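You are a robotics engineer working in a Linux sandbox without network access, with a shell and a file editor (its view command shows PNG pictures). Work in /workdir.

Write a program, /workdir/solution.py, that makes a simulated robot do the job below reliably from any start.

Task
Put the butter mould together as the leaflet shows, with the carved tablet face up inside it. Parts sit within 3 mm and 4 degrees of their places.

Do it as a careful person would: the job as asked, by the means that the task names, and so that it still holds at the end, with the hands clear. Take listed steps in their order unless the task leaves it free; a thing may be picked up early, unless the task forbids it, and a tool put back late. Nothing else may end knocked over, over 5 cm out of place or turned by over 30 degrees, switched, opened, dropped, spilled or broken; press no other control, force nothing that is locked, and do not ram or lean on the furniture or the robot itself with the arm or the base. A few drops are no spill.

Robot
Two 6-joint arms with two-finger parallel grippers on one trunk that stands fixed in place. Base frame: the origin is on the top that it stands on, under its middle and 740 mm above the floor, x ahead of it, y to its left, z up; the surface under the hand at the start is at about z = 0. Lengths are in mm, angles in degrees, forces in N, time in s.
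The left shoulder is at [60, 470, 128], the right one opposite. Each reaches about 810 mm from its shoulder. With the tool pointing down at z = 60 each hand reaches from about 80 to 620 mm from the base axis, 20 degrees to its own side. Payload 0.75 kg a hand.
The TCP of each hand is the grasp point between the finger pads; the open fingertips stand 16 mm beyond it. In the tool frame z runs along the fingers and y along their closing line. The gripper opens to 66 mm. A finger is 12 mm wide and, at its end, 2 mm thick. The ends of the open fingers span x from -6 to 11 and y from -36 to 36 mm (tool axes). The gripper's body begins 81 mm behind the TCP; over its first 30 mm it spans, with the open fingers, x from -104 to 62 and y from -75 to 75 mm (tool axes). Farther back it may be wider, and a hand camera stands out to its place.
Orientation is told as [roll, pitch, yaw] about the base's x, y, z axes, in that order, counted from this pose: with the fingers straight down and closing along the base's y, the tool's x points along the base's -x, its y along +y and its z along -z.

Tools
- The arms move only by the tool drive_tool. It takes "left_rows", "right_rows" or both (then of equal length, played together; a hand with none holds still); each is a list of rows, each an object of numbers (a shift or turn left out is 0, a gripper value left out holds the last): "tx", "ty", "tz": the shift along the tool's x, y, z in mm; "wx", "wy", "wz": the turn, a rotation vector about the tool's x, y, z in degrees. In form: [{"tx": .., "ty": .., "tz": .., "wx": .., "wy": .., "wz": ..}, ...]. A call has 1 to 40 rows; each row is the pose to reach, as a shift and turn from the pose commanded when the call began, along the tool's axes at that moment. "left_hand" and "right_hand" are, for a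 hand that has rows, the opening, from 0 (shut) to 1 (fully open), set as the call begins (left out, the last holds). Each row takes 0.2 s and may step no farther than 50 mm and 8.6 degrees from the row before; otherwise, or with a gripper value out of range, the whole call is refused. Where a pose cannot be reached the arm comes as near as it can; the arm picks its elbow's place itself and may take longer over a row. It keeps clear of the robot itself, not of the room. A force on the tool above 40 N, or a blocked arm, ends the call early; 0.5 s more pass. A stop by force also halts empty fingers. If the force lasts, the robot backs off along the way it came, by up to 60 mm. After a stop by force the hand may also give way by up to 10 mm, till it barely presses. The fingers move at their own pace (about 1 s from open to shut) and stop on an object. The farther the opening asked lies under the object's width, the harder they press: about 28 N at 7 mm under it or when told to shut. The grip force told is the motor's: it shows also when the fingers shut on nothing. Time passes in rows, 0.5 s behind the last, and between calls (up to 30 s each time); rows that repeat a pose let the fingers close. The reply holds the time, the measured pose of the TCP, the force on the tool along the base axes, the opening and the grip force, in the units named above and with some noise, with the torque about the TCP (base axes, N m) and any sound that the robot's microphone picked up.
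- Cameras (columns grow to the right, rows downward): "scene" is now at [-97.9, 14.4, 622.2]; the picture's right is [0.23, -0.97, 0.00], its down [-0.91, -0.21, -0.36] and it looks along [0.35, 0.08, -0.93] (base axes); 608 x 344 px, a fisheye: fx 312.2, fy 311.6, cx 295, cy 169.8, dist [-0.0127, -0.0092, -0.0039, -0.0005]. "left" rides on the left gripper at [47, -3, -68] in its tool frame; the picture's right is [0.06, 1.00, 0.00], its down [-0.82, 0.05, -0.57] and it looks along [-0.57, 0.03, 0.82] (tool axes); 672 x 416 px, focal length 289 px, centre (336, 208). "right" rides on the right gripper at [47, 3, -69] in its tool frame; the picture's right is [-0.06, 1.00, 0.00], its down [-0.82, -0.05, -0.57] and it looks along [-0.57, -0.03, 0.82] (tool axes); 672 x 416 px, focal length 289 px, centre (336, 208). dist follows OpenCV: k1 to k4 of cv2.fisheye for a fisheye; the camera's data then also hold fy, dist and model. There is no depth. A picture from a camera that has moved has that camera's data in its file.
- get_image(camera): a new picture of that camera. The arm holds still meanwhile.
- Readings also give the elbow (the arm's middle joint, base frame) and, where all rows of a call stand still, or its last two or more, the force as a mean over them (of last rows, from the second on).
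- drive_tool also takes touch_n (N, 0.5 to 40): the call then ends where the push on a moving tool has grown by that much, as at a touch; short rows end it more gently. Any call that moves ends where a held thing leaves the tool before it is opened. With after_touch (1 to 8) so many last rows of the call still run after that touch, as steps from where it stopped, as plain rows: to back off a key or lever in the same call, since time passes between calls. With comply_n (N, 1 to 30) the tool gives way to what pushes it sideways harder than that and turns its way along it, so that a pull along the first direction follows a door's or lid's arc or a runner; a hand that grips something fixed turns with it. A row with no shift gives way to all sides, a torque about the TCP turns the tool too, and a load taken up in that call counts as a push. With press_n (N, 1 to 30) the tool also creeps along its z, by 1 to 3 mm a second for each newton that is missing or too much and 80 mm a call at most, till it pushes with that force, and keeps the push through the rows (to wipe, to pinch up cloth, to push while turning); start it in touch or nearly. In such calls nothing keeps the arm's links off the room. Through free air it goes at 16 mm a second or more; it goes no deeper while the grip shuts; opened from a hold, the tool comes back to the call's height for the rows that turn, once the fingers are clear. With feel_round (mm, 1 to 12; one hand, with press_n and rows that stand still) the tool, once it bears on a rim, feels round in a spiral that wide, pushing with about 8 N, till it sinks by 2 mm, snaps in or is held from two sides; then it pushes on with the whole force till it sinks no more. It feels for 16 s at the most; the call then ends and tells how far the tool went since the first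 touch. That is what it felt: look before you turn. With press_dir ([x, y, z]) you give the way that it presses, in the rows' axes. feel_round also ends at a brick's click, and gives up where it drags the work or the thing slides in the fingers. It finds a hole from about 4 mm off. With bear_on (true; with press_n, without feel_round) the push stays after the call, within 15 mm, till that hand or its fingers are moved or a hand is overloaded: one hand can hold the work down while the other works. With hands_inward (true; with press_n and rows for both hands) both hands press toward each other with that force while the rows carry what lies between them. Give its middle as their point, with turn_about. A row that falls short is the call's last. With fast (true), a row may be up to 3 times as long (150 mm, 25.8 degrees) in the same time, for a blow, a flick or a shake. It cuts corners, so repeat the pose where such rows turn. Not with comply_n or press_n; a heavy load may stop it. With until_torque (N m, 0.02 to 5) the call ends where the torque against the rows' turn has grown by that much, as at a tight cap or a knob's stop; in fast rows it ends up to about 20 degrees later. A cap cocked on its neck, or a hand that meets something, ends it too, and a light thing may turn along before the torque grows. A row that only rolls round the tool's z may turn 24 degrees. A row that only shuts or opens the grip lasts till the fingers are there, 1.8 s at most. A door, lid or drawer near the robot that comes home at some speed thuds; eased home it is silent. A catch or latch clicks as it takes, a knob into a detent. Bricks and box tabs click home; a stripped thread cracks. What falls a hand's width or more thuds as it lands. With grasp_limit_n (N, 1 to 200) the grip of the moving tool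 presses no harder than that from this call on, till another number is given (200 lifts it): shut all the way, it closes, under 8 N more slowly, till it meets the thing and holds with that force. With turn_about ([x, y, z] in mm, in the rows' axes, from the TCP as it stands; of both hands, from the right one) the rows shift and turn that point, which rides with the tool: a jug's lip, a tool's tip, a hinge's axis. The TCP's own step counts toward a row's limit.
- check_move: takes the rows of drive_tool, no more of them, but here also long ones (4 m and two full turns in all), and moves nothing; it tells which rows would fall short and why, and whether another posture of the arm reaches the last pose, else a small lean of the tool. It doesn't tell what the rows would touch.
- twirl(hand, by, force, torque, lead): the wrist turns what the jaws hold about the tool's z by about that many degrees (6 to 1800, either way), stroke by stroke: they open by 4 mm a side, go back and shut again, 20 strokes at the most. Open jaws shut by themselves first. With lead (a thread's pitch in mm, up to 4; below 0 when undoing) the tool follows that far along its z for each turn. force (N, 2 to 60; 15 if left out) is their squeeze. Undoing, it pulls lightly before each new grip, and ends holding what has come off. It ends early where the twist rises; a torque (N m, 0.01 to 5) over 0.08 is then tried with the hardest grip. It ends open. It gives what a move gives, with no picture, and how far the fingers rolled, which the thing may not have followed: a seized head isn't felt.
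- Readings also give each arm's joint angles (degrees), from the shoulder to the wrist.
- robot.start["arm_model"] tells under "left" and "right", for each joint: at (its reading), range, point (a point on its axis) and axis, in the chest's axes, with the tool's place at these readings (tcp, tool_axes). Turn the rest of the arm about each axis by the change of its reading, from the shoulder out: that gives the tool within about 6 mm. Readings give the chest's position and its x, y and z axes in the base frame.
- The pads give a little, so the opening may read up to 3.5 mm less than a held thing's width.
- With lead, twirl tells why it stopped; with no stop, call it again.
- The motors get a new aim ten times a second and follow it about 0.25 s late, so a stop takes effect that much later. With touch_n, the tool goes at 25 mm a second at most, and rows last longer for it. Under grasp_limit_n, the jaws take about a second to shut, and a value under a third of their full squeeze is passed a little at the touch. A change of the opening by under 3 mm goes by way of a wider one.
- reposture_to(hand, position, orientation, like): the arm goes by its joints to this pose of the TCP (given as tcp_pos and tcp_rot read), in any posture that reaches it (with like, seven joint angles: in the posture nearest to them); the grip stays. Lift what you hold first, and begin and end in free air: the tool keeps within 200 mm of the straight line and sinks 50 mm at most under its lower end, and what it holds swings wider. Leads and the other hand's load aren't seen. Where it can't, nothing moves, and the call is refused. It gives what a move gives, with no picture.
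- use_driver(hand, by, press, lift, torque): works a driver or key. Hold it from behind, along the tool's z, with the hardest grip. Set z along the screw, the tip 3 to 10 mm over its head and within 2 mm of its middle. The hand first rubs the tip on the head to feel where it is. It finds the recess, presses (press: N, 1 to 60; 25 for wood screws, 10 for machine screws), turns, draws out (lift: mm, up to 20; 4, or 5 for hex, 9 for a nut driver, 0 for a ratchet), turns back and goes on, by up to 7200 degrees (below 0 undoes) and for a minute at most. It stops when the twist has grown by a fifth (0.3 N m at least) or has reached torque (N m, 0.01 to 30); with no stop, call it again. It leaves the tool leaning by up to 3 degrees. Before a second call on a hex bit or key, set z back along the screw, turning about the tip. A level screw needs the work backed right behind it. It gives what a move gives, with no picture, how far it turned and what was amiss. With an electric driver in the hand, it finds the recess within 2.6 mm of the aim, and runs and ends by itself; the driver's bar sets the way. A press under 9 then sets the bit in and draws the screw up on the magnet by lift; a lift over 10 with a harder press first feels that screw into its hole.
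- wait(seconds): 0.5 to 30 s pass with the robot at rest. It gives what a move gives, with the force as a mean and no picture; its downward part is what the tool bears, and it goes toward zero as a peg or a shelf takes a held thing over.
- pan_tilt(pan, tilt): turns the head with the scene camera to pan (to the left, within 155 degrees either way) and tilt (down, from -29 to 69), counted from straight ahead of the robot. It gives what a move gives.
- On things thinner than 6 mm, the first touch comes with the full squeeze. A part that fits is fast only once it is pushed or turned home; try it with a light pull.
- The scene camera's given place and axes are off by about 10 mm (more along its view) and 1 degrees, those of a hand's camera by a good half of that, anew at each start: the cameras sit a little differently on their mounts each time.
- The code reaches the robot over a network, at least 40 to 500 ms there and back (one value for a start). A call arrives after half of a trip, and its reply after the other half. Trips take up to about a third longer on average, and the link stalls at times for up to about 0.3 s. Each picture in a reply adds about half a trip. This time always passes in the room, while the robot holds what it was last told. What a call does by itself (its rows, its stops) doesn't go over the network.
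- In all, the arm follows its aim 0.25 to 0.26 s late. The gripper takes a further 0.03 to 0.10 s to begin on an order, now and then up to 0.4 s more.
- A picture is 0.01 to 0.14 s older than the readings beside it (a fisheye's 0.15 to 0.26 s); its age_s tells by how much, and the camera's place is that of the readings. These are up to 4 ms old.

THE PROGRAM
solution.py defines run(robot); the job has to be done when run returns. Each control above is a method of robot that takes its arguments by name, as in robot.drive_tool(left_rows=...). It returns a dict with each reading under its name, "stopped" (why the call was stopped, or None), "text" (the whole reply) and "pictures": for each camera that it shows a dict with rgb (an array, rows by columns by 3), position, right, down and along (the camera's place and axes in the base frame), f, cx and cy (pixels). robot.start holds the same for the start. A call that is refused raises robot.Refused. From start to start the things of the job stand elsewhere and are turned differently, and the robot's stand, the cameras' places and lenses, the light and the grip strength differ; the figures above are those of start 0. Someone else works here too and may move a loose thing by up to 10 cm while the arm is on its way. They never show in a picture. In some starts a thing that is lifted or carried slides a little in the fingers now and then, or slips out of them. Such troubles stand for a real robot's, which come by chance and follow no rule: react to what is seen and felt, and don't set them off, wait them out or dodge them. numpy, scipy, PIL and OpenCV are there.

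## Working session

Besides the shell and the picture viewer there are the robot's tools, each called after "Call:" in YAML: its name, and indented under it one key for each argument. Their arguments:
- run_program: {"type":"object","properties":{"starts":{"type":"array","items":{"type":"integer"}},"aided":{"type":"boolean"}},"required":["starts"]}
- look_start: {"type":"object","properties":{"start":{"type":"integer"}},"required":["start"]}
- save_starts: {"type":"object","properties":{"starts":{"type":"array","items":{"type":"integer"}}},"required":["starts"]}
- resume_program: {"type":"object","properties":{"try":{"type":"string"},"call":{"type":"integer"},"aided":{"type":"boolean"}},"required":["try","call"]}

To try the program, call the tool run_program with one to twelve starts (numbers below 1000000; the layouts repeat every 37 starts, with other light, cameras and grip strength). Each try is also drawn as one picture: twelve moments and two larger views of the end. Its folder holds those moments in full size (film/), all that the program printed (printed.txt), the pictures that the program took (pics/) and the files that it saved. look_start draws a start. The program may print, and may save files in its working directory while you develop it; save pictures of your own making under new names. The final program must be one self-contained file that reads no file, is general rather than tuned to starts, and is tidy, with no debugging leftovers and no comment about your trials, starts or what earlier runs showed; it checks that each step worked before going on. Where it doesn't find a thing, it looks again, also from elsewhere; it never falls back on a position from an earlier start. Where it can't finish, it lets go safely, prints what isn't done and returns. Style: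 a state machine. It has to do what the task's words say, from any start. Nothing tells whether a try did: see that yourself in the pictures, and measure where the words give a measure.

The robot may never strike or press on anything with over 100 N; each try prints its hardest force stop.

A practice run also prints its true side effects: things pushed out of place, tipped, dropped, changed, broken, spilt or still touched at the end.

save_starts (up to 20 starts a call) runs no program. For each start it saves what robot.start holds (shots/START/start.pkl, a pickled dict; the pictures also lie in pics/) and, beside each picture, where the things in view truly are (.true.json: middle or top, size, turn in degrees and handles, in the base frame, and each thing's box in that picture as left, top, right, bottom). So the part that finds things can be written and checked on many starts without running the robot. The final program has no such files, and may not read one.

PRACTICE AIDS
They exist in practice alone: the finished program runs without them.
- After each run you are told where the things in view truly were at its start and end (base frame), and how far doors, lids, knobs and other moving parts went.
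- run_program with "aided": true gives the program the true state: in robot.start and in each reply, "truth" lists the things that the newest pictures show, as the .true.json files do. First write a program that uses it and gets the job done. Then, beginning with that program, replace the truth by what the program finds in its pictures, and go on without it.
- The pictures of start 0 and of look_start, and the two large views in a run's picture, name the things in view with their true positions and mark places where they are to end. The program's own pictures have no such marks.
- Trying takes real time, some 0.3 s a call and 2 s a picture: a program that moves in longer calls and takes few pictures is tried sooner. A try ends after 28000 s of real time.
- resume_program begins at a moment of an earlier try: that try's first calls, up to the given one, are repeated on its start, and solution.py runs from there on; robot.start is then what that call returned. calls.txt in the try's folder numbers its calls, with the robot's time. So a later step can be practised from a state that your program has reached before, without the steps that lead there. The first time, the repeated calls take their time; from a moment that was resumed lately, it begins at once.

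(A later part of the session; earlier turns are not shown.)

```bash
cd /workdir; sed -n 108,142p dev/src/2_belief.py; cat dev/src/4_arm.py
```

```text
    def jog(self):
        """Allow for a shift that nobody has told of: on the table, in a seat or in the fingers."""
        if self.parent is None:
            self.loosen((8, 8, 0, 0, 0, 4), inv(self.rest()))
        elif isinstance(self.parent, Body):
            self.loosen((2, 2, 4, 4, 3, 2))
            self.parent.jog()
        else:
            self.loosen((0, 0, 6, 0, 0, 0))
            self.swivel(2.5 if self.kind == 'end' else 6, 1.5)


class Linkage:
    """An arm from shoulder to tool, at its joint readings plus their unknown errors."""

    def __init__(self, belief, shoulder):
        self.root = Frame(belief, None, shoulder, (4, 4, 4, .4, .4, .4))
        self.errors = Offsets(belief, (2, 2.5, 2.5, 3, 3, 3))
        self.joints = np.zeros(6)

    def pose(self):
        return self.root.pose() @ forward(self.joints + self.errors.value)[0]

    def twists(self):
        out = self.root.twists()
        out[:, self.errors.index] += adjoint(self.root.pose()) @ forward(self.joints + self.errors.value)[1]
        return out


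class Camera(Frame):
    """A pinhole or fisheye camera with an uncertain mount and focal length."""

    def __init__(self, belief, parent, value, sigma, picture):
        super().__init__(belief, parent, value, sigma)
        self.zoom = Offsets(belief, (1.,))


# ---------------------------------------------------------------- arms

class Trouble(Exception):
    """A step didn't go as it should."""


class Missing(Trouble):
    """A thing isn't where it was believed to be."""


ROW_KEYS = ('tx', 'ty', 'tz', 'wx', 'wy', 'wz')
FULL_OPENING = 66.
TIP = np.array([2.8, 0, 16])
FINGER_LINE = np.array([[18., 23.6, -34.6], [7.7, 2.1, 16], [7.7, 0, 16], [-2.1, 0, 16], [-21.9, 5.4, -40]])
HAND_BOXES = [[[-108, -36, -165], [62, 36, -81]], [[-36, -75, -115], [36, 75, -81]],
              [[-50, -50, -230], [50, 50, -115]], [[25, -25, -100], [75, 25, -58]]]
FINGER_BOXES = np.array([[[-4, 0, 8], [9, 5, 16]], [[-9, 0, -6], [12, 11, 8]], [[-20, 0, -34], [18, 24, -6]],
                         [[-25, 0, -81], [22, 45, -34]]])
SLACK = (.8, .8, .8, .25, .25, .25)
LONGEST_REACH, SHORTEST_REACH = 590., 135.
FRICTION = np.array([.2, .7, .5, .35, .45, .3])
IDLE_JOINTS = np.array([1, 0, 0, 1, 0, 1])
SHAKE = (1.8, 1.8, -1.6, -1.6, 1.4, 1.4, -1.2, -1.2, 1., 1., -.8, -.8, 0)
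CLEARANCE = 22.
DETOURS = ((-70, 0), (0, 90), (0, -90), (70, 0), (-140, 0))
SEEN = .55


def hand_boxes(opening):
    finger = FINGER_BOXES + [0, opening / 2, 0]
    return np.r_[HAND_BOXES, finger, np.sort(finger * [1, -1, 1], 1)]


def wrist_of(pose):
    return pose[..., :3, 3] - HAND * pose[..., :3, 2]


def distance(a, b):
    """How far a hand moves between two poses, with a degree counted as a mm and a half."""
    step = six(inv(a) @ b)
    return norm(step[:3]) + 1.5 * norm(step[3:])


def short_steps(start, end):
    """Tool poses on the way between two sets of joint angles, no farther apart than a row may step."""
    a, b = forward(start)[0], forward(end)[0]
    step = six(inv(a) @ b)
    if norm(step[:3]) < 48 and norm(step[3:]) < 8.4 and abs(end - start).max() < 30:
        return [b]
    return short_steps(start, (start + end) / 2) + short_steps((start + end) / 2, end)


class Arm:
    """An arm with its gripper and camera. Poses given to it are true poses of the tool."""

    def __init__(self, robot, belief, scene, side):
        self.robot, self.scene, self.side = robot, scene, side
        self.outward = 1 if side == 'left' else -1
        self.shoulder = motion(60, 470 * self.outward, 128)
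        self.linkage = Linkage(belief, self.shoulder)
        self.tool = Frame(belief, Frame(belief, self.linkage, np.eye(4), (.7, .3, .7, .2, .3, .2)), np.eye(4), SLACK)
        self.read(robot.start)
        picture = robot.start['pictures'][side]
        mount = inv(self.reading) @ camera_pose(picture)
        self.camera = Camera(belief, self.tool, mount, (3.5, 3, 6.5, .35, .35, .35), picture)
        self.held, self.held_width = None, 0.
        self.partner, self.calibrated = None, False
        self.bias, self.trend = np.zeros(6), np.zeros(6)
        self.looked_from, self.picture = self.reading, Picture(picture['rgb'])
        self.anchor()

    def anchor(self):
        """Make the measured pose the commanded one."""
        self.command, self.aim = self.reading, self.linkage.joints
        self.read(self.robot.reposture_to(hand=self.side, **self.posture))

    def bend(self):
        """Draw a stretched arm in by its joints: rows can't tell which way its elbow has to go."""
        if self.stretch(self.reading) > LONGEST_REACH:
            goal = self.within_reach(self.reading)
            like = np.insert(inverse(inv(self.shoulder) @ goal), 2, 0)
            order = dict(self.posture, position=goal[:3, 3].tolist(), like=like.tolist())
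            self.read(self.robot.reposture_to(hand=self.side, **order))
            self.anchor()

    def read(self, reply):
        roll, pitch, yaw = reply[self.side + '_tcp_rot']
        self.reading = motion(*reply[self.side + '_tcp_pos'], rz=yaw) @ motion(ry=pitch) @ motion(rx=roll) @ DOWN
        self.linkage.joints = inverse(inv(self.shoulder) @ self.reading)
        self.opening = reply[self.side + '_gripper_width']
        self.posture = {'position': list(reply[self.side + '_tcp_pos']), 'orientation': [roll, pitch, yaw],
                        'like': list(reply[self.side + '_joint angles'])}

    def pose(self):
        return self.tool.pose()

    def joints_for(self, pose):
        """The joint readings at which the tool truly has this pose."""
        beyond = self.tool.parent.value @ self.tool.value
        joints = inverse(inv(self.linkage.root.pose()) @ pose @ inv(beyond)) - self.linkage.errors.value
        return wrap(joints)

    def stretch(self, poses):
        return norm(wrist_of(poses) - self.shoulder[:3, 3], axis=-1)

    def reaches(self, pose):
        joints = self.joints_for(pose)
        return self.stretch(pose) < LONGEST_REACH + 4 and (joints == np.clip(joints, *JOINT_RANGE)).all()

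    def within_reach(self, pose):
        """The pose, shifted toward or away from the shoulder and with the wrist eased if it is out of reach."""
        wrist = wrist_of(pose) - self.shoulder[:3, 3]
        radius = norm(wrist[:2])
        farthest = np.sqrt(max(LONGEST_REACH ** 2 - wrist[2] ** 2, SHORTEST_REACH ** 2))
        pose = motion(*wrist[:2] * (np.clip(radius, SHORTEST_REACH, farthest) / radius - 1)) @ pose
        joints = self.joints_for(pose)
        excess = joints[4] - JOINT_RANGE[1, 4] + 1
        if excess > 0:
            joints = joints + self.linkage.errors.value
            beyond = self.tool.parent.value @ self.tool.value
            pose = self.linkage.root.pose() @ forward(joints - excess * np.eye(6)[4])[0] @ beyond
        return pose

    # ---- paths

    def chart(self, pose):
        """Place, lean and turn of a tool pose; the turn counts as the wrist has to make it."""
        axis = np.cross([0, 0, -1.], pose[:3, 2])
        lean = axis / (norm(axis) + 1e-12) * np.degrees(np.arctan2(norm(axis), -pose[2, 2]))
        turn = heading((inv(motion(0, 0, 0, *lean)) @ pose @ DOWN)[:, 0])
        joints = self.joints_for(pose)
        near = joints[0] - joints[5] - self.linkage.errors.value[5]
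        return np.r_[pose[:3, 3], lean[:2], near + wrap(turn - near)]

    def line(self, corners, pace, turn_pace=7.):
        """Poses along straight legs between corners of the chart."""
        poses = []
        for a, b in zip(corners, corners[1:]):
            turn = norm(b[3:5] - a[3:5]) + abs(b[5] - a[5])
            count = int(np.ceil(max(norm(b[:3] - a[:3]) / pace, turn / turn_pace)))
            for u in np.linspace(a, b, count + 1)[1:]:
                poses.append(self.within_reach(motion(*u[:5]) @ motion(rz=u[5]) @ DOWN))
        return poses

    def clearance(self, poses, opening):
        """How far the hand and what it holds keep from things and from the other hand, at each pose."""
        other = placed_boxes(self.partner.pose(), hand_boxes(self.partner.opening))
        poses, obstacles = np.asarray(poses), join_boxes([self.scene.obstacles(without=self.held), other])
        gap = gaps(poses, hand_boxes(opening), obstacles)
        if self.held is not None:
            gap = np.minimum(gap, gaps(poses @ self.held.value, self.held.shape.hulls, obstacles))
        return gap

    def route(self, goal, pace, margin):
        """The lowest way to the goal that keeps clear of things: up, across, maybe round, and down."""
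        ends = self.pose(), goal
        overlap = np.clip(self.clearance(ends, self.opening), -30, 0)[:, None]
        start, end = map(self.chart, ends)
        middle, best = (start + end) / 2, (-np.inf, None)
        detours = [np.r_[middle[:2] + shift, 0, middle[3:5], turn]
                   for shift in DETOURS for turn in (middle[5], start[5], end[5])]
        options = [(rise, None) for rise in range(0, 200, 20)]
        options += [(rise, via) for via in detours for rise in range(0, 200, 40)]
        for rise, via in sorted(options, key=lambda option: option[0] + 70 * (option[1] is not None)):
            corners = [np.r_[u[:2], max(start[2], end[2]) + rise, u[3:]] for u in (start, via, end) if u is not None]
            poses = self.line([start] + corners + [end], pace) or [goal]
            aside = np.array([[norm(pose[:2, 3] - other[:2, 3]) + 90 * norm(pose[:3, 0] - other[:3, 0])
                               for pose in poses] for other in ends])
            spare = self.clearance(poses, self.opening) - np.minimum(margin, (aside + overlap).min(0))
            spare = np.where(aside.min(0) > 4, spare, 0).min()
            if spare > best[0] and all(self.reaches(pose) for pose in poses[2::2]):
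                best = spare, poses
                if spare >= 0:
                    break
        if best[0] < -margin * .6:
            raise Trouble('there is no clear way for the %s arm' % self.side)
        return best[1]

    # ---- driving

    def play(self, commands, opening=None, push=None):
        """Drive through commanded joint angles, in as few calls as the rows' limits allow."""
        poses, last = [], inverse(inv(self.shoulder) @ self.command)
        for joints in commands:
            poses += [self.shoulder @ pose for pose in short_steps(last, joints)]
            last = joints
        while poses:
            rows = [six(inv(self.command) @ pose) for pose in poses[:40]]
            rows = list(itertools.takewhile(lambda row: norm(row[3:]) < 165, rows))
            order = {self.side + '_rows': [dict(zip(ROW_KEYS, map(float, row))) for row in rows]}
            if opening is not None:
                order[self.side + '_hand'] = float(np.clip(opening / FULL_OPENING, 0, 1))
            if push is not None:
                order.update(press_n=push, press_dir=list(map(float, -self.command[2, :3])))
            reply = self.robot.drive_tool(**order)
            self.read(reply)
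            self.command, poses = poses[len(rows) - 1], poses[len(rows):]
            if reply['stopped']:
                self.command, self.aim = self.reading, self.linkage.joints
            elif push is None and distance(self.command, self.reading) > 80:
                self.anchor()
                raise Trouble('the %s arm did not follow' % self.side)
            if self.held is not None and opening is None and self.opening < self.held_width - 5:
                part, self.held = self.held, None
                self.scene.lose(part)
                raise Trouble('the %s slipped from the fingers' % part.kind)
            if reply['stopped']:
                raise Trouble(reply['stopped'])

    def lead(self, joints, trend):
        """What a command must add to joint angles for sag, and for friction along the trend."""
        load = norm(forward(joints)[0][:2, 3]) / 330
        return self.bias + trend * FRICTION * [1, load, 1, 1, 1, 1] - [0, .9 * load, .35, 0, 0, 0]

    def follow(self, poses, shake=False, opening=None, push=None):
        """Drive through poses; a fading shake frees the joints that friction would hold off their aim."""
        targets = [self.joints_for(pose) for pose in poses]
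        if shake:
            targets += targets[-1:] * (len(SHAKE) - len(targets))
        commands, last = [], self.linkage.joints
        for i, joints in enumerate(targets):
            self.trend = np.where(abs(joints - last) > .04, np.sign(joints - last), self.trend)
            left = len(targets) - i
            if shake and left <= len(SHAKE):
                self.trend = np.where(IDLE_JOINTS, SHAKE[-left], self.trend)
            commands.append(joints + self.lead(joints, self.trend))
            last = joints
        self.aim = targets[-1]
        self.play(commands + commands[-1:], opening, push)

    def press(self, poses, push):
        """Drive through poses while the tool sinks as far as this push takes it."""
        try:
            self.follow(poses, push=push)
        finally:
            self.anchor()

    def slide(self, goal, pace, shake=False, opening=None):
        """Go straight to a pose near by."""
        self.follow(self.line([self.chart(self.pose()), self.chart(goal)], pace, pace / 2) or [goal], shake, opening)

    def settle(self, goal, pace=4.):
        """Go straight to a pose in free air, and learn how far the joints lag there."""
        self.slide(goal, pace, shake=True)
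        self.bias += .6 * np.clip(self.aim - self.linkage.joints, -1, 1)

    def travel(self, goal, margin=CLEARANCE, opening=None):
        self.follow(self.route(goal, 42. if self.held is None else 28., margin), opening=opening)

    def rise(self, height, pace=6.):
        """Go straight up, and on if the arm sags."""
        goal = raised(self.pose(), height)
        self.slide(goal, pace)
        short = goal[2, 3] - self.pose()[2, 3]
        if short > max(2, height / 4):
            self.slide(raised(goal, short), pace)

    def withdraw(self, length):
        """Go back along the fingers."""
        self.slide(self.pose() @ motion(z=-length), 5.)

    def set_fingers(self, opening):
        joints = inverse(inv(self.shoulder) @ self.command)
        self.play([joints] * 2, opening)
        for _ in range(4):
            before = self.opening
            self.play([joints], opening)
            if abs(self.opening - before) < .6:
                break

    def take(self, part, grasp, width):
        """Shut the fingers on a part and hang it on the tool; they centre it and turn it square."""
        error = six(inv(self.pose()) @ part.pose() @ grasp)
        self.set_fingers(0)
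        if not width - 5 < self.opening < width + 3:
            raise Trouble('the fingers did not close on the %s' % part.kind)
        free = part.kind == 'rammer'
        self.held, self.held_width = part, self.opening
        part.attach(self.tool, motion(*error * [1, 0, 1, free, 1, free]) @ inv(grasp),
                    (1.5, .4, 1.5, 2.5 if free else .6, 1.5, 2.5 if free else .5), grasp @ motion(z=7))

    def rest_pose(self, swing=25):
        """A pose on the arm's own side, out of the head camera's way."""
        return self.shoulder @ motion(*apply(motion(rz=self.outward * swing), [260, 0, 125])) @ DOWN

    def park(self, swing=25):
        if distance(self.pose(), self.rest_pose(swing)) > 70:
            self.travel(self.rest_pose(swing))

    # ---- seeing

    def finger_lines(self):
        return [apply(self.pose(), (FINGER_LINE + [0, self.opening / 2, 0]) * [1, s, 1]) for s in BOTH]

    def finger_samples(self):
        points, directions = [], []
        for sign, line in zip(BOTH, self.finger_lines()):
            for a, b, count in ((line[0], line[1], 30), (line[2], line[3], 8), (line[3], line[4], 30)):
                points.append(np.linspace(a, b, count + 4)[3:-1])
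                directions.append(np.tile(-sign * (b - a) / norm(b - a), (count, 1)))
        points = np.concatenate(points)
        return edge_samples(self.camera, np.zeros(len(points), int), points, np.concatenate(directions), FINGER)

    def snap(self):
        return self.robot.get_image(camera=self.side)['pictures'][self.side]['rgb']

    def calibrate(self):
        """Learn where the camera sits on the hand from the fingers' outline at two openings."""
        before = self.camera.belief.snapshot()
        for opening in (FULL_OPENING, 16):
            self.set_fingers(opening)
            if fit(self.camera, Picture(self.snap()), [self.tool], self.finger_samples)[self.tool].share < .65:
                self.camera.belief.restore(before)
                return
        self.calibrated = True

    def finger_mask(self, size):
        mask = np.zeros(size, np.uint8)
        for sign, line in zip(BOTH, self.finger_lines()):
            pixels = self.camera.project(line)
            sideways = self.camera.project(line[:1] + sign * 300 * self.pose()[:3, 1])
            downward = pixels[4] + 5 * (pixels[4] - pixels[3])
            outline = np.r_[sideways, pixels, [downward, [sideways[0, 0], downward[1]]]]
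            cv2.fillPoly(mask, [np.rint(outline).astype(np.int32)], 1)
        return cv2.dilate(mask, np.ones((9, 9))) > 0

    def would_see(self, pose, thing):
        """How many edge points of a thing and of what it carries the camera would show from a pose."""
        joints, self.linkage.joints = self.linkage.joints, self.joints_for(pose)
        blank = Picture(self.picture.rgb, self.finger_mask(self.picture.mask.shape))
        group = [body for body in self.scene.known() if body.rides_on(thing)]
        count = len(body_samples(self.camera, blank, self.scene.known(), group, 3.5).owner)
        self.linkage.joints = joints
        return count

    def look(self, *needed):
        """Fit all that the hand camera shows; the needed things have to be where they are expected."""
        self.tool.fade(.95 * np.exp(-distance(self.looked_from, self.reading) / 250), SLACK)
        self.looked_from = self.reading
        rgb = self.snap()
        self.picture = Picture(rgb, self.finger_mask(rgb.shape[:2]))
        before = self.camera.belief.snapshot()
        sights = observe(self.camera, self.picture, self.scene.known(), needed)
        for thing in needed:
            sight = pooled(sights, thing)
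            if sight.share < SEEN or sight.count < 25:
                self.camera.belief.restore(before)
                raise Missing('the %s is not where it was seen' % thing.kind)
        for side in self.scene.all('side'):
            if side in sights and sights[side].share > SEEN and abs(side.grooves) < 3 and not side.face:
                self.find_grooves(side)
        return sights

    def find_grooves(self, side):
        """Weigh on which face a side has its grooves, by their dark mouths in its top edge."""
        eye = self.camera.pose()[:3, 3]
        for x in (-GROOVE_X, GROOVE_X):
            points = apply(side.pose(), [(x + dx, y, SIDE_HEIGHT + .1) for y in (4.5, -4.5, -.5) for dx in (-3, 0, 3)])
            pixels = self.camera.project(points)
            if norm(points[0] - eye) < 260 and self.picture.shows(pixels).all() \
                    and (first_hits(self.scene.known(), eye, points) > 1).all():
                ahead, behind, middle = sample(self.picture.light, pixels.reshape(3, 3, 2)).mean(1)
                side.grooves += np.clip(4 * (abs(ahead - middle) - abs(behind - middle)) / middle, -1, 1)
        if side.grooves < 0:
            side.grooves = -side.grooves
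            side.attach(side.parent, side.value @ HALF_TURN, (.7, .7, .2, 1, .1, .5))
```

```bash
cd /workdir; cat dev/src/5_plan.py dev/hook.py
```

```text
# ---------------------------------------------------------------- choosing grasps and places

# How a part is held: its width and the opening round it, the height of its top, how deep the
# fingertips go, the turns and shifts that are allowed, and a point that the camera should see.
Grip = namedtuple('Grip', 'width opening top depth turns shifts landmark')
GRIPS = {
    'base': Grip(51, 62, BASE_TOP, 6, (0, 180), (0,), (0, 27)),
    'tablet': Grip(50, 66, 18, 9.5, (0, 180), (0, 12), (48, 18)),
    'side': Grip(14, 40, 64, 28, (0, 180), (0, 12, 22), (60, 64)),
    'end': Grip(10, 36, 56, 28, (0, 180), (0, 7), (30, 0)),
    'clamp': Grip(14, 36, 46, 13, (0, 180), (0, 10, 18), (52, 0)),
    'rammer': Grip(27, 52, 64, 27, (90, 270, 0, 180), (0,), (40, -5)),
}
PITCHES = (0, 8, -8, 16, -16, 25, -25)
# A board that lies flat is held by two of its edges, round one of these points (turn, x, z).
FLAT_GRIPS = {'side': Grip(64, 66, 14, 11.5, (), (), ()), 'end': Grip(59, 66, 10, 8, (), (), ()),
              'clamp': Grip(27, 36, 14, 11.5, (), (), ())}
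FLAT_HOLDS = {'side': [(0, 0, 32), (0, 25, 32), (0, -25, 32)], 'end': [(90, 0, 14), (0, 22, 28), (0, -22, 28)],
              'clamp': [(0, 22, 32), (0, -22, 32)]}

# How a part enters its seat. It leans on one corner of its underside, which comes down well inside
# the opening and then slides to one wall and to the other. Given are the heights over the seat at
# which the part first meets anything and at which it meets the rim, and that corner. The approach
# and then the sweep, which is made under a light push, go through points of the form (x, y, height,
# roll, pitch), with x and y counted toward the walls. A part that sticks is wiggled along x and y,
# and it is pushed home a little outward from the mould's middle.
Entry = namedtuple('Entry', 'top rim corner approach sweep wiggle outward')
ENTRIES = {
    'tablet': Entry(FOOT_HEIGHT, FOOT_HEIGHT, (35, 15, 0), [(-4, -3.5, 11, 6, 2.5), (-4, -3.5, 6, 6, 2.5)],
                    [(-4, 4, 6, 6, 2.5), (4, 3, 6, 6, 2.5), (1, 1, 6, 0, 0)], (4, 4), 0),
    'side': Entry(20, BASE_TOP - SLOT_FLOOR, (92, 7, 0), [(-4, -3, 24, 6, 1.5), (-4, -3, 8, 6, 1.5)],
                  [(-4, 4, 8, 6, 1.5), (4, 1, 8, 6, 1.5), (1, 1, 8, 0, 0)], (3, 4), 1.5),
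    'end': Entry(RIM - BASE_TOP, RIM - BASE_TOP, (30.5, 5, 0), [(-1.3, -3, 61, 10, 6), (-1.3, -3, 56, 10, 6)],
                 [(1.4, -3, 56, 10, 6), (1.4, -3, 56, 10, 0), (1, 3.5, 56, 10, 0), (0, 0, 56, 0, 0)], (0, 3.5), 1),
    'clamp': Entry(NOTCH_DEPTH + LEG_HEIGHT, NOTCH_DEPTH, (33, 7, LEG_HEIGHT),
                   [(5, -3, 36, 9, 6), (5, -3, 26, 9, 6), (-1, -3, 26, 9, 6), (-2.5, -3, 22, 9, 0), (0, -3, 12, 9, 0)],
                   [(0, 4.5, 12, 9, 0), (0, 1, 12, 0, 0)], (0, 4), 0),
    'rammer': Entry(PLUG_HEIGHT, PLUG_HEIGHT, (48, 25, 0),
                    [(-2.5, -2.5, 23, 7, 3.5), (-2.5, -2.5, 14.5, 7, 3.5), (2, 2, 14.5, 7, 3.5), (1, 1, 11, 0, 0)],
                    [], (0, 0), 0),
}
ORDER = ('tablet', 'side', 'side', 'end', 'end', 'clamp', 'clamp', 'rammer')
ABOVE = 18.
# The cost of setting a part down on the way, so that the other arm can take it on.
HAND_OVER = 10.

Plan = namedtuple('Plan', 'cost arm part grasp parent seat')


def grip_of(part):
    return (FLAT_GRIPS if part.face else GRIPS)[part.kind]


def pinch(grip, shift, pitch):
    """The tool's pose for a grip from above, from the middle of the part's footprint."""
    return motion(-shift, 0, grip.top - grip.depth / 2, ry=pitch) @ DOWN @ motion(*[0, 0, grip.depth / 2] - TIP)


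def upright_grasps(kind, shifts, camera_x=47.):
    """Tool poses in the part's frame, each with a cost for being awkward or hiding the part."""
    grip, found = GRIPS[kind], []
    for turn, shift, pitch in itertools.product(grip.turns, shifts, PITCHES[:3] if kind == 'base' else PITCHES):
        pad = pinch(grip, shift, pitch)
        reach, height = grip.landmark
        if kind == 'rammer' and turn % 180 == 0:
            reach = 56
        hidden = apply(inv(pad), [-reach, 0, height])[0] - (camera_x - 9)
        if kind == 'end':
            hidden = max(hidden, apply(pad, [camera_x, 0, -68])[0] + reach + 20)
        found.append((motion(rz=turn) @ pad, (pitch / 18) ** 2 + (shift / 22) ** 2 + min(2, max(0, hidden / 7)) ** 2))
    return found


def grasps(part, arm):
    """The ways to grasp a part as it stands or lies, each with its cost."""
    if not part.face:
        return upright_grasps(part.kind, GRIPS[part.kind].shifts, arm.camera.value[0, 3])
    found = []
    for (turn, x, z), half, pitch in itertools.product(FLAT_HOLDS[part.kind], (0, 180), PITCHES[:5]):
        pad = planar(*apply(part.rest(), [x, 0, z])[:2], turn + half) @ pinch(grip_of(part), 0, pitch)
        found.append((inv(part.rest()) @ pad, (pitch / 10) ** 2 + (x / 15) ** 2))
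    return found


def strain(stretch):
    """The cost of working with the arm stretched this far."""
    return (np.maximum(stretch - 520, 0) / 35) ** 2 + np.maximum(stretch - LONGEST_REACH + 4, 0) * 3


def either_way(kind, seat):
    return [seat] if kind == 'side' else [seat, seat @ HALF_TURN]


def inward(seat):
    """Which way along a seat's y the middle of the mould lies; 0 for a seat in the middle."""
    return -np.sign(np.round(seat[:2, 3] @ seat[:2, 1]))


def leading_corners(seat):
    """The corners on which a part may lean. Walls are swept inward, so that the sides don't tip."""
    return [(x, y) for x in BOTH for y in BOTH if y * inward(seat) >= 0]


def leaning(kind, corner, x, y, height, roll, pitch):
    """A part's pose from its seat, with its leading corner shifted like this and leaning down."""
    sx, sy = corner
    pivot = np.multiply(ENTRIES[kind].corner, [sx, sy, 1])
    return motion(*pivot + [sx * x, sy * y, height], rx=-sy * roll, ry=sx * pitch) @ motion(*-pivot)


def corner_heights(kind, pose):
    """How high the corners of a part's underside are over their places, for its pose from its seat."""
    x, y, z = ENTRIES[kind].corner
    return apply(pose, [(sx * x, sy * y, z) for sx in BOTH for sy in BOTH])[:, 2] - z


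def sits(kind, pose, leeway=1.):
    """Whether a part with this pose from its seat is in place."""
    miss = six(pose)
    return corner_heights(kind, pose).max() < min(3 * leeway, .55 * ENTRIES[kind].rim) \
        and norm(miss[:2]) < 3 * leeway and norm(miss[3:]) < (3 if kind == 'side' else 4) * leeway


def hovers(kind, seat):
    """The leaning poses from which a part can be lowered into a seat."""
    start = ENTRIES[kind].approach[0]
    return np.array([raised(seat @ leaning(kind, corner, *start), 6) for corner in leading_corners(seat)])


def best_plan(scene, arms, parts, parent, seats):
    """The easiest way for one arm to bring one of the parts to one of the seats, or None."""
    options = []
    origin = np.eye(4) if parent is None else parent.pose()
    for arm, part in itertools.product(arms, parts):
        held = part.parent is arm.tool
        holds = [(inv(part.value), 0)] if held else grasps(part, arm)
        for seat in seats:
            upright = raised(origin @ seat, ABOVE if parent is None else ENTRIES[part.kind].rim)
            above = upright if parent is None else origin @ hovers(part.kind, seat)
            for grasp, cost in holds:
                pick = raised(part.pose() @ grasp, grip_of(part).depth + 12)
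                stretch = np.array([0 if held else arm.stretch(pick),
                                    max(arm.stretch(above @ grasp).min(), arm.stretch(upright @ grasp))])
                if stretch.max() < LONGEST_REACH:
                    options.append(Plan(cost + strain(stretch) @ [.5, 1], arm, part, grasp, parent, seat))
    best = None
    for plan in sorted(options, key=lambda option: option.cost):
        if best is not None and plan.cost > best.cost:
            break
        cost, spins = plan.cost, []
        obstacles, boxes = scene.obstacles(without=plan.part), hand_boxes(grip_of(plan.part).opening)
        near = scene.obstacles(without=plan.part, beside=(parent, plan.part.parent))
        for pose in (plan.part.pose() @ plan.grasp, origin @ plan.seat @ plan.grasp):
            poses = [pose, raised(pose, 25)]
            gap = min(gaps(poses, boxes, near).min(), gaps(poses, HAND_BOXES, obstacles).min())
            spins.append(plan.arm.joints_for(pose)[5])
            cost += (max(0, 25 - gap) / 10) ** 2 + (max(0, abs(spins[-1]) - 145) / 8) ** 2
            if gap < 2 or not plan.arm.reaches(pose):
                cost = np.inf
        cost += abs(spins[1] - spins[0]) / 250
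        if cost < (np.inf if best is None else best.cost):
            best = plan._replace(cost=cost)
    return best


def free_places(scene, part, xs, ys, yaws):
    """Poses for a part on the table, and how far each keeps from other things."""
    poses = np.array([planar(*place) @ part.rest() for place in itertools.product(xs, ys, yaws)])
    obstacles = scene.obstacles(without=part)
    return poses, np.concatenate([gaps(batch, part.shape.hulls, obstacles) for batch in np.array_split(poses, 8)])


def fitting_cost(arms, part, seat, sites):
    """The least cost of bringing a part to a seat, for each site of the base."""
    least = np.full(len(sites), 25.)
    above = [hovers(part.kind, turned).mean(0) for turned in either_way(part.kind, seat)]
    for arm, (grasp, own) in itertools.product(arms, grasps(part, arms[0])):
        own += min(.5 * strain(arm.stretch(raised(part.pose() @ grasp, GRIPS[part.kind].depth + 12))), HAND_OVER)
        for place in above:
            least = np.minimum(least, own + strain(arm.stretch(sites @ (place @ grasp))))
    return least


def base_sites(scene, arms):
    """Poses for the base from best to worst: in reach for all parts, with room round it."""
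    base = scene.base
    here = base.pose()
    sites, room = free_places(scene, base, range(130, 381, 12), range(-156, 157, 12), range(-90, 90, 15))
    sites = np.r_[[here], sites[room > 15]]
    room = np.r_[gaps([here], base.shape.hulls, scene.obstacles(without=base)), room[room > 15]]
    headroom = gaps(sites, [block(290, 230, 130, 260)], scene.obstacles(without=base))
    turn = np.degrees(np.arccos(np.clip(abs(sites[:, :2, 0] @ here[:2, 0]), 0, 1)))
    cost = 3 + norm(sites[:, :2, 3] - here[:2, 3], axis=1) / 100 + turn / 60
    cost[0] = 0
    cost += (np.maximum(40 - room, 0) / 12) ** 2 + (np.maximum(25 - headroom, 0) / 20) ** 2
    for kind, seats in SEATS.items():
        costs = np.array([[fitting_cost(arms, part, seat, sites) for seat in seats] for part in scene.all(kind)])
        cost += np.minimum(np.trace(costs), np.trace(costs[::-1]))
    return sites[np.argsort(cost)]


def shared_places(scene, arms, part):
    """Free poses on the table where both arms reach a part, the easiest first."""
    poses, room = free_places(scene, part, range(-60, 361, 20), range(-120, 121, 20), range(0, 360, 45))
    above = raised(poses @ inv(part.rest()) @ DOWN, grip_of(part).top + ABOVE)
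    cost = sum(strain(arm.stretch(above)) for arm in arms) + (np.maximum(70 - room, 0) / 15) ** 2
    return poses[[i for i in np.argsort(cost) if room[i] > 20]]


def offers(scene, arm, part):
    """Poses in which a flat board is held up aslant, its top toward the other arm; over free table first."""
    poses, room = free_places(scene, part, range(160, 301, 35), range(-100, 101, 50), (0,))
    slant = motion(z=170, rx=-45 * arm.outward) @ (np.eye(4) if part.face == arm.outward else HALF_TURN) @ part.rest()
    return [poses[i] @ inv(part.rest()) @ slant for i in np.argsort(-np.minimum(room, 60), kind='stable')]


def take_over_grasp(arm, part, pose, other_tool):
    """The best grasp on the top edge of a board at a pose that keeps clear of the hand that holds it, or None."""
    reach = part.shape.bounds[1, 0] - 8
    options, other_hand = [], placed_boxes(other_tool, hand_boxes(grip_of(part).width))
    for grasp, cost in upright_grasps(part.kind, [shift for shift in (0, 11, 22, 33, 44, 55) if shift < reach]):
        poses = [pose @ motion(z=back) @ grasp for back in (0, 20, 60)]
        gap = gaps(poses, hand_boxes(GRIPS[part.kind].opening), other_hand).min()
        if gap > 3 and all(map(arm.reaches, poses)):
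            options.append((cost + (max(0, 14 - gap) / 3) ** 2, grasp))
    return min(options, key=lambda option: option[0], default=(None, None))[1]


# ======== DEV HOOKS (not part of the final program)
exec(open('/workdir/dev/dbg.py').read())
import os,traceback
cv2.setNumThreads(1)
DEV=dict(n=0,job=None,clock=0,truth=None,log=open('dev.txt','w'),rec=[],t0=time.time())
os.makedirs('ov',exist_ok=True);os.makedirs('st',exist_ok=True)
def dlog(*a): print(f"[{DEV['clock']:5.0f}]",*a,file=DEV['log'],flush=True)
class Spy:
    def __init__(s,robot): s._r=robot;s.start=robot.start;s.Refused=robot.Refused;s.calls=0
    def __getattr__(s,name):
        def call(**kw):
            s.calls+=1;r=getattr(s._r,name)(**kw)
            DEV['clock']=r.get('clock',DEV['clock']);DEV['call']=s.calls
            if r.get('truth'):DEV['truth']=r['truth']
            if r.get('stopped'):dlog('STOPPED',r['stopped'])
            for w in('sound','heard','thud','click'):
                if w in r.get('text',''):dlog('TEXT',[l for l in r['text'].split('\n') if w in l]);break
            if name=='get_image':DEV['rgb']=r['pictures'][kw['camera']]['rgb']
            return r
        return call
def _logged(f,head):
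  def g(camera,picture,bodies,*rest,**kw):
    if head and camera.fisheye is None: return f(camera,picture,bodies,*rest,**kw)
    needed=() if head else rest[0]
    t=time.process_time();n=DEV['n']=DEV['n']+1;rgb=DEV['rgb']
    B=camera.belief;before={b:inv(camera.pose())@b.pose() for b in bodies}
    if DEV.get('keep',True):
        pdump((camera,bodies,needed,kw,np.packbits(picture.mask)),f'ov/{n:03d}.pkl');cv2.imwrite(f'ov/{n:03d}.png',rgb[...,::-1])
    DEV['jog']=[];s=f(camera,picture,bodies,*rest,**kw)
    txt=' '.join(f"{'*'*(b in needed)}{b.kind[:4] if ' ' not in b.kind else b.kind[0]+'h'}:{v.count}/{v.share:.2f}" for b,v in s.items() if v.count)
    mv=[six(inv(before[b])@inv(camera.pose())@b.pose()).round(1) for b in needed]
    dlog(f'  {"HEAD" if head else "pic"} {n} call {DEV["call"]} ({time.process_time()-t:.1f}s)',txt,*mv)
    cv2.imwrite(f'ov/{n:03d}.jpg',draw(camera,picture,bodies,rgb,text=f"{n} {DEV.get('state')} "+txt)[...,::-1],[1,92])
    return s
  return g
observe=_logged(observe,False);match=_logged(match,True)
_read=Arm.read
def read(self,reply):
    _read(self,reply);self.force=np.array(reply[self.side+'_ft_force'])
Arm.read=read
_play=Arm.play
def play(self,commands,opening=None,push=None):
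    q0=self.linkage.joints
    try:_play(self,commands,opening,push)
    finally:
        DEV['rec'].append(dict(side=self.side,state=DEV.get('state'),q0=q0,cmd=np.array(commands),aim=self.aim,q=self.linkage.joints,trend=self.trend.copy(),bias=self.bias.copy(),force=self.force,held=self.held and self.held.kind,width=self.opening,clock=DEV['clock']))
        j=DEV['job']
        if DEV.get('state') in('aim','enter','seat','lift_out') and self.held: dlog(f'    n{len(commands)} P{push} miss',j.miss().round(1),'F',self.force.round(),'dq',(self.aim-self.linkage.joints).round(2),'w',self.opening)
Arm.play=play
def _wrap(name):
    f=getattr(Job,name)
    def g(self,*a):
        DEV['state']=name;p=self.plan
        if name!='recover':pdump(self,f'st/{DEV["call"]}_{name}.pkl')
        dlog(name.upper(),f'call {DEV["call"]}',*([p.arm.side,p.part.kind,'w',p.arm.opening] if p and name not in('choose','survey','finish') else []),*([repr(a[1])] if name=='recover' else []))
        if name=='recover':print(f"{DEV['clock']:.0f}s",a[0].name,p and p.part.kind,str(a[1])[:70])
        if name=='lift_out':print(f"{DEV['clock']:.0f}s",'lift out',p.part.kind)
        r=f(self,*a);p=self.plan
        if name in('choose','inspect') and p: dlog(f'  plan {p.arm.side} {p.part.kind} cost {p.cost:.1f} grasp',six(p.grasp@DOWN).round(),'at',p.part.pose()[:3,3].round(),'seat',six(p.seat).round())
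        if name=='seat': dlog('  RESULT',p.part.kind,r.name,'looks',DEV['touch'],'true',tmiss(self),self.miss().round(1),'hand',six(p.part.value@p.grasp).round(1))
        if name=='aim': DEV['touch']=0;dlog('  AIMED',p.part.kind,self.corner,tmiss(self))
        if name=='carry' and p: dlog('  in hand',six(p.part.value@p.grasp).round(1),'errors',p.arm.linkage.errors.value.round(1))
        if name=='prepare': dlog('  mounts',*[a.camera.value[:3,3].round(1) for a in self.arms])
        return r
    setattr(Job,name,g)
for _n in [s.name.lower() for s in State if hasattr(Job,s.name.lower())]+['recover']:_wrap(_n)
def tmiss(job):
    part=job.plan.part;tr=DEV['truth'] or []
    b=[t for t in tr if t['name']=='butter mould base'];c=[t for t in tr if NAMES[t['name']]==part.kind]
    if not b or not c:return None
    t=min(c,key=lambda t:norm(np.subtract(t['centre'],part.pose()[:3,3])))
    T=truth_pose(b[0]);T=T if T[:3,0]@job.scene.base.pose()[:3,0]>0 else T@HALF_TURN
    h=dict(tablet=9,side=32,end=28,clamp=23,rammer=32,base=0)[part.kind];F=T@job.plan.seat
    tr=apply(inv(F),t['centre'])-[0,0,h];be=apply(inv(job.scene.base.pose()@job.plan.seat)@part.pose(),[0,0,h])-[0,0,h]
    return f"{tr.round(1)} tilt {t['tilt']} err {(be-tr).round(1)}"
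_view=Job.view
def view(self,enough):
    _view(self,enough);p=self.plan
    if DEV['state']=='check' and p.parent is not None: dlog('  SEATED',p.part.kind,six(inv(p.seat)@p.part.value).round(1),'true',tmiss(self),'others',np.round([distance(s,o.value) for o,s in self.placed.items()],1))
Job.view=view
_touch=Job.look_in_touch
def touch(self):
    _touch(self);DEV['touch']=DEV.get('touch',0)+1;dlog('   touch',self.miss().round(1),self.heights().round(1),'true',tmiss(self))
Job.look_in_touch=touch
def run(robot):
    try:
        if 'RESUME' in globals():
            spy=Spy(robot);f=RESUME.split('/')[-1][:-4].split('_',1);spy.calls=DEV['call']=int(f[0])
            job=DEV['job']=pload('/workdir/runs/'+RESUME,spy)
            if 'experiment' in globals(): experiment(job)
            else: job.run(State[f[1].upper()])
        else: job=DEV['job']=Job(Spy(robot));job.run()
    except Exception: dlog(traceback.format_exc());print(traceback.format_exc()[-600:])
    pickle.dump(DEV['rec'],open('rec.pkl','wb'));print(f"cpu {time.process_time():.0f} real {time.time()-DEV['t0']:.0f}")
```

```bash
cd /workdir; sed -n 1,300p dev/src/6_job.py
```

```text
# ---------------------------------------------------------------- the job

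class State(Enum):
    PREPARE = auto()
    SURVEY = auto()
    SEARCH = auto()
    CHOOSE = auto()
    INSPECT = auto()
    GRASP = auto()
    OFFER = auto()
    TAKE_OVER = auto()
    CARRY = auto()
    SET_DOWN = auto()
    AIM = auto()
    ENTER = auto()
    SEAT = auto()
    LIFT_OUT = auto()
    RELEASE = auto()
    CHECK = auto()
    RETREAT = auto()
    GIVE_UP = auto()
    FINISH = auto()
    DONE = auto()


PATIENCE = 16
BASE_MOVES = 3
ENTRY_TRIES = 4
AWKWARD = 6
# Places to look at a part from: the turn round it, and the shift and height from its grasp.
VIEWS = ((0, 45, 110), (0, 20, 85), (0, 70, 95), (180, 45, 100),
         (0, -10, 120), (180, 10, 120), (90, 45, 110), (-90, 45, 110))
# Places high over the table from which a hand searches it: x, y to its own side, and the turn.
LOOKOUTS = ((110, 180, 0), (320, 270, -90), (340, 170, -150), (200, 300, 90))


class Job:
    """The state machine. Each state is a method that returns the next state."""

    def __init__(self, robot):
        self.robot, self.belief = robot, Belief()
        self.scene = Scene(robot, self.belief)
        self.arms = [Arm(robot, self.belief, self.scene, side) for side in ('left', 'right')]
        self.arms[0].partner, self.arms[1].partner = self.arms[::-1]
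        self.placed = {}
        self.plan, self.corner, self.entries = None, None, 0
        self.handed_over, self.pushed = set(), Counter()
        self.tries, self.reason = Counter(), 'too many tries'

    def run(self, state=State.PREPARE):
        while state is not State.DONE:
            try:
                state = getattr(self, state.name.lower())()
            except (Trouble, self.robot.Refused) as trouble:
                state = self.recover(state, trouble)

    def patient(self):
        """Count a try at the present step, and tell whether another is worth making."""
        self.tries[len(self.placed)] += 1
        return self.tries[len(self.placed)] < PATIENCE

    def left_to_do(self):
        """The kinds of part that aren't in place yet, in the leaflet's order."""
        return list((Counter(ORDER) - Counter(part.kind for part in self.placed)).elements())

    def recover(self, state, trouble):
        """Note what a trouble tells about the things, and choose how to go on."""
        if state is State.GIVE_UP:
            return State.FINISH
        self.reason = str(trouble)
        if isinstance(trouble, Missing) and state is State.INSPECT and self.plan.part.parent is None:
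            self.scene.lose(self.plan.part)
        if not self.patient():
            return State.GIVE_UP
        if not all(arm.calibrated for arm in self.arms):
            return State.PREPARE
        if state in (State.ENTER, State.SEAT) and self.plan.arm.held is not None and self.deep():
            return State.RELEASE
        return State.SURVEY if self.plan is None or state in (State.SEARCH, State.CHOOSE, State.RETREAT) else State.RETREAT

    def retreat(self):
        """Take the working hand up and out of whatever it is in."""
        arm = self.plan.arm
        if arm.held is None:
            arm.set_fingers(max(arm.opening, grip_of(self.plan.part).opening))
        arm.rise(45)
        self.straighten()
        return State.SURVEY

    def give_up(self):
        """Set down what a hand still holds, on a free place if there is one."""
        for arm in self.arms:
            if arm.held is not None:
                with suppress(Trouble, self.robot.Refused):
                    self.plan = self.plan_table([arm], [arm.held])
                    arm.travel(self.tool_for(ABOVE))
                for _ in range(4):
                    arm.press([arm.pose()] * 25, 3)
                part, arm.held = arm.held, None
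                arm.set_fingers(grip_of(part).opening)
                arm.rise(60)
        return State.FINISH

    def finish(self):
        for arm in self.arms:
            with suppress(Trouble, self.robot.Refused):
                arm.park()
        if self.left_to_do():
            print('Not in place: %s (%s).' % (', '.join(self.left_to_do()), self.reason))
        else:
            print('The butter mould is together.')
        return State.DONE

    # ---- finding things and planning

    def prepare(self):
        """Take both hands out of the head camera's way, and learn how their cameras sit."""
        self.scene.survey()
        for arm, swing in itertools.product(self.arms, (25, -10, 60)):
            if not arm.calibrated:
                arm.bend()
                arm.travel(arm.rest_pose(swing), margin=60)
                arm.calibrate()
        if not all(arm.calibrated for arm in self.arms):
            raise Trouble('the fingers were not seen')
        return State.SURVEY

    def survey(self):
        """Find all things with the head camera; what doesn't show may be hidden by an arm."""
        for swing in (25, 100, -10):
            for arm in self.arms:
                arm.park(swing)
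            self.scene.survey()
            if not self.scene.lost:
                return State.CHOOSE
        return State.SEARCH

    def search(self):
        """Look for lost things with the hand cameras. The job can go on without those that it doesn't need."""
        for arm in [arm for arm in self.arms if arm.held is None]:
            for x, y, turn in LOOKOUTS:
                pose = motion(x, y * arm.outward, 200, rz=turn * arm.outward) @ DOWN
                if self.scene.lost and arm.reaches(pose) and arm.clearance([pose], FULL_OPENING)[0] > 30:
                    arm.travel(pose, margin=50, opening=FULL_OPENING)
                    arm.look()
                    self.scene.search(Survey(arm.camera, arm.picture))
            arm.park()
        missed = [thing.kind for thing in self.scene.things if thing not in self.scene.known() and thing.kind not in RACKS]
        if missed:
            self.tries[len(self.placed)] += 3
            raise Trouble('not found: ' + ', '.join(missed))
        return State.CHOOSE

    def choose(self):
        """Plan the next step of the leaflet."""
        if not self.left_to_do():
            return State.FINISH
        if not self.patient():
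            return State.GIVE_UP
        base, kind = self.scene.base, self.left_to_do()[0]
        for arm in self.arms:
            if arm.held is not None:
                arm.held.jog()
                arm.look(arm.held)
                if arm.held.face:
                    self.plan = self.plan_offer([arm], arm.held)
                    return State.OFFER
                seats = self.free_seats(kind) if arm.held.kind == kind else []
                self.plan = best_plan(self.scene, [arm], [arm.held], base, seats) or self.plan_table([arm], [arm.held])
                return State.CARRY
        parts = [part for part in self.scene.all(kind) if part not in self.placed]
        parts = [part for part in parts if part.parent is base] or parts
        flat = [part for part in parts if part.face]
        self.plan = self.plan_offer(self.arms, flat[0]) if flat else self.plan_base() or self.plan_part(parts)
        return State.INSPECT

    def plan_base(self):
        """How to bring the empty base to where the arms can work on it; None if it stays."""
        base = self.scene.base
        if self.tries['base'] < BASE_MOVES and not any(thing.parent is base for thing in self.scene.things):
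            for site in base_sites(self.scene, self.arms)[:150]:
                if distance(site, base.pose()) < 1:
                    break
                plan = best_plan(self.scene, self.arms, [base], None, either_way('base', site))
                if plan is not None:
                    return plan
        return None

    def plan_part(self, parts):
        """How to fit one of the parts, or first to set it down where that is easier."""
        plan = best_plan(self.scene, self.arms, parts, self.scene.base, self.free_seats(parts[0].kind))
        if plan is None:
            return self.plan_table(self.arms, parts)
        if plan.cost > AWKWARD and plan.part not in self.handed_over and plan.part.parent is not self.scene.base:
            with suppress(Trouble):
                return min(plan, self.plan_table(self.arms, [plan.part]), key=lambda plan: plan.cost)
        return plan

    def plan_table(self, arms, parts):
        """How to set one of the parts down where it can be taken on easily."""
        plans = []
        for part in parts:
            for rank, place in enumerate(shared_places(self.scene, self.arms, part)[:100]):
                plan = best_plan(self.scene, arms, [part], None, [place])
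                if plan is not None:
                    plans.append(plan._replace(cost=plan.cost + self.onward_cost(part, place) + rank / 20))
                if plans and min(plan.cost for plan in plans) < rank / 10 + AWKWARD:
                    break
        if not plans:
            raise Trouble('no arm can bring the %s on' % parts[0].kind)
        return min(plans, key=lambda plan: plan.cost)

    def plan_offer(self, arms, part):
        """How to lift a board that lies flat, and to hold it out so that the other hand can take it upright."""
        plans = []
        for arm in arms:
            for offer in offers(self.scene, arm, part)[:6]:
                plan = best_plan(self.scene, [arm], [part], None, [offer])
                if plan is not None and take_over_grasp(arm.partner, part, offer, offer @ plan.grasp) is not None:
                    plans.append(plan)
                    break
        if not plans:
            raise Trouble('there is no way to lift the fallen %s' % part.kind)
        return min(plans, key=lambda plan: plan.cost)

    def onward_cost(self, part, place):
        """What it would cost to fit a part from a place on the table."""
        now, part.parent, part.value = (part.parent, part.value), None, place
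        plan = best_plan(self.scene, self.arms, [part], self.scene.base, self.free_seats(part.kind))
        part.parent, part.value = now
        return 2 * HAND_OVER if plan is None else plan.cost

    def free_seats(self, kind):
        taken = [seat for part, seat in self.placed.items() if part.kind == kind]
        return [turned for seat in SEATS.get(kind, ()) for turned in either_way(kind, seat)
                if all(norm(seat[:3, 3] - other[:3, 3]) > 20 for other in taken)]

    def view(self, enough):
        """Look at the part from above, and from elsewhere until it is seen and that is enough."""
        _, arm, part, grasp, _, _ = self.plan
        looks = 0
        for turn, shift, height in VIEWS:
            pose = part.footprint() @ motion(rz=turn) @ part.rest() @ grasp @ motion(x=shift)
            pose = arm.within_reach(raised(pose, height))
            if looks < 3 and arm.reaches(pose) and arm.clearance([pose], FULL_OPENING)[0] > 10:
                looks += 1
                arm.travel(pose, margin=35, opening=FULL_OPENING)
                with suppress(Missing):
                    arm.look(part, *[self.scene.base] * (part.parent is self.scene.base))
                    if enough() or looks == 3:
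                        return
        raise Missing('the %s is not where it was seen' % part.kind)

    def inspect(self):
        """Look at the part closely, and choose the grasp anew with what that shows."""
        _, arm, part, _, parent, seat = self.plan
        self.view(lambda: part.kind != 'side' or part.face or part.grooves > .8)
        if part.face:
            if not self.scene.place(arm.camera, arm.picture, part, self.scene.ways_to_lie(part, part.footprint())):
                raise Trouble('it is not clear how the %s lies' % part.kind)
            arm.look(part)
            self.plan = self.plan_offer([arm], part)
            return State.GRASP
        seats = either_way(part.kind, seat) if parent is None else self.free_seats(part.kind)
        if part.parent is parent is not None:
            seats = [min(seats, key=lambda place: distance(place, part.value))]
        plan = best_plan(self.scene, [arm], [part], parent, seats)
        if plan is None:
            raise Trouble('there is no way to grasp the %s' % part.kind)
        self.plan = plan
        return State.GRASP

    # ---- moving a part

    def hover(self, arm, part, grasp, grip, up):
        """Bring the open fingers before their grasp, from the side that is up in the part's frame."""
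        def before(length):
            return part.pose() @ motion(*np.multiply(up, grip.depth + length)) @ grasp

        arm.travel(before(30), opening=grip.opening)
        for _ in range(3):
            arm.settle(before(10))
            arm.look(part)
            miss = six(inv(before(10)) @ arm.pose())
            if norm(miss[:2]) < 3 and norm(miss[3:]) < 1.5:
                break

    def straddle(self):
        """Get the fingers round a board that all but fills them: one comes down first, and nudges it straight."""
        _, arm, part, grasp, _, _ = self.plan
        grip, goal = grip_of(part), part.pose() @ grasp
        gap = arm.opening / 2

        def room(sign):
            return gaps([goal @ motion(y=sign * 7)], hand_boxes(arm.opening), self.scene.obstacles(without=part))[0]

        sign = max(BOTH, key=room)
        way = [goal @ motion(0, sign * (grip.width / 2 + out), TIP[2] - lift, rx=sign * roll) @ motion(0, -sign * gap, -TIP[2])
```

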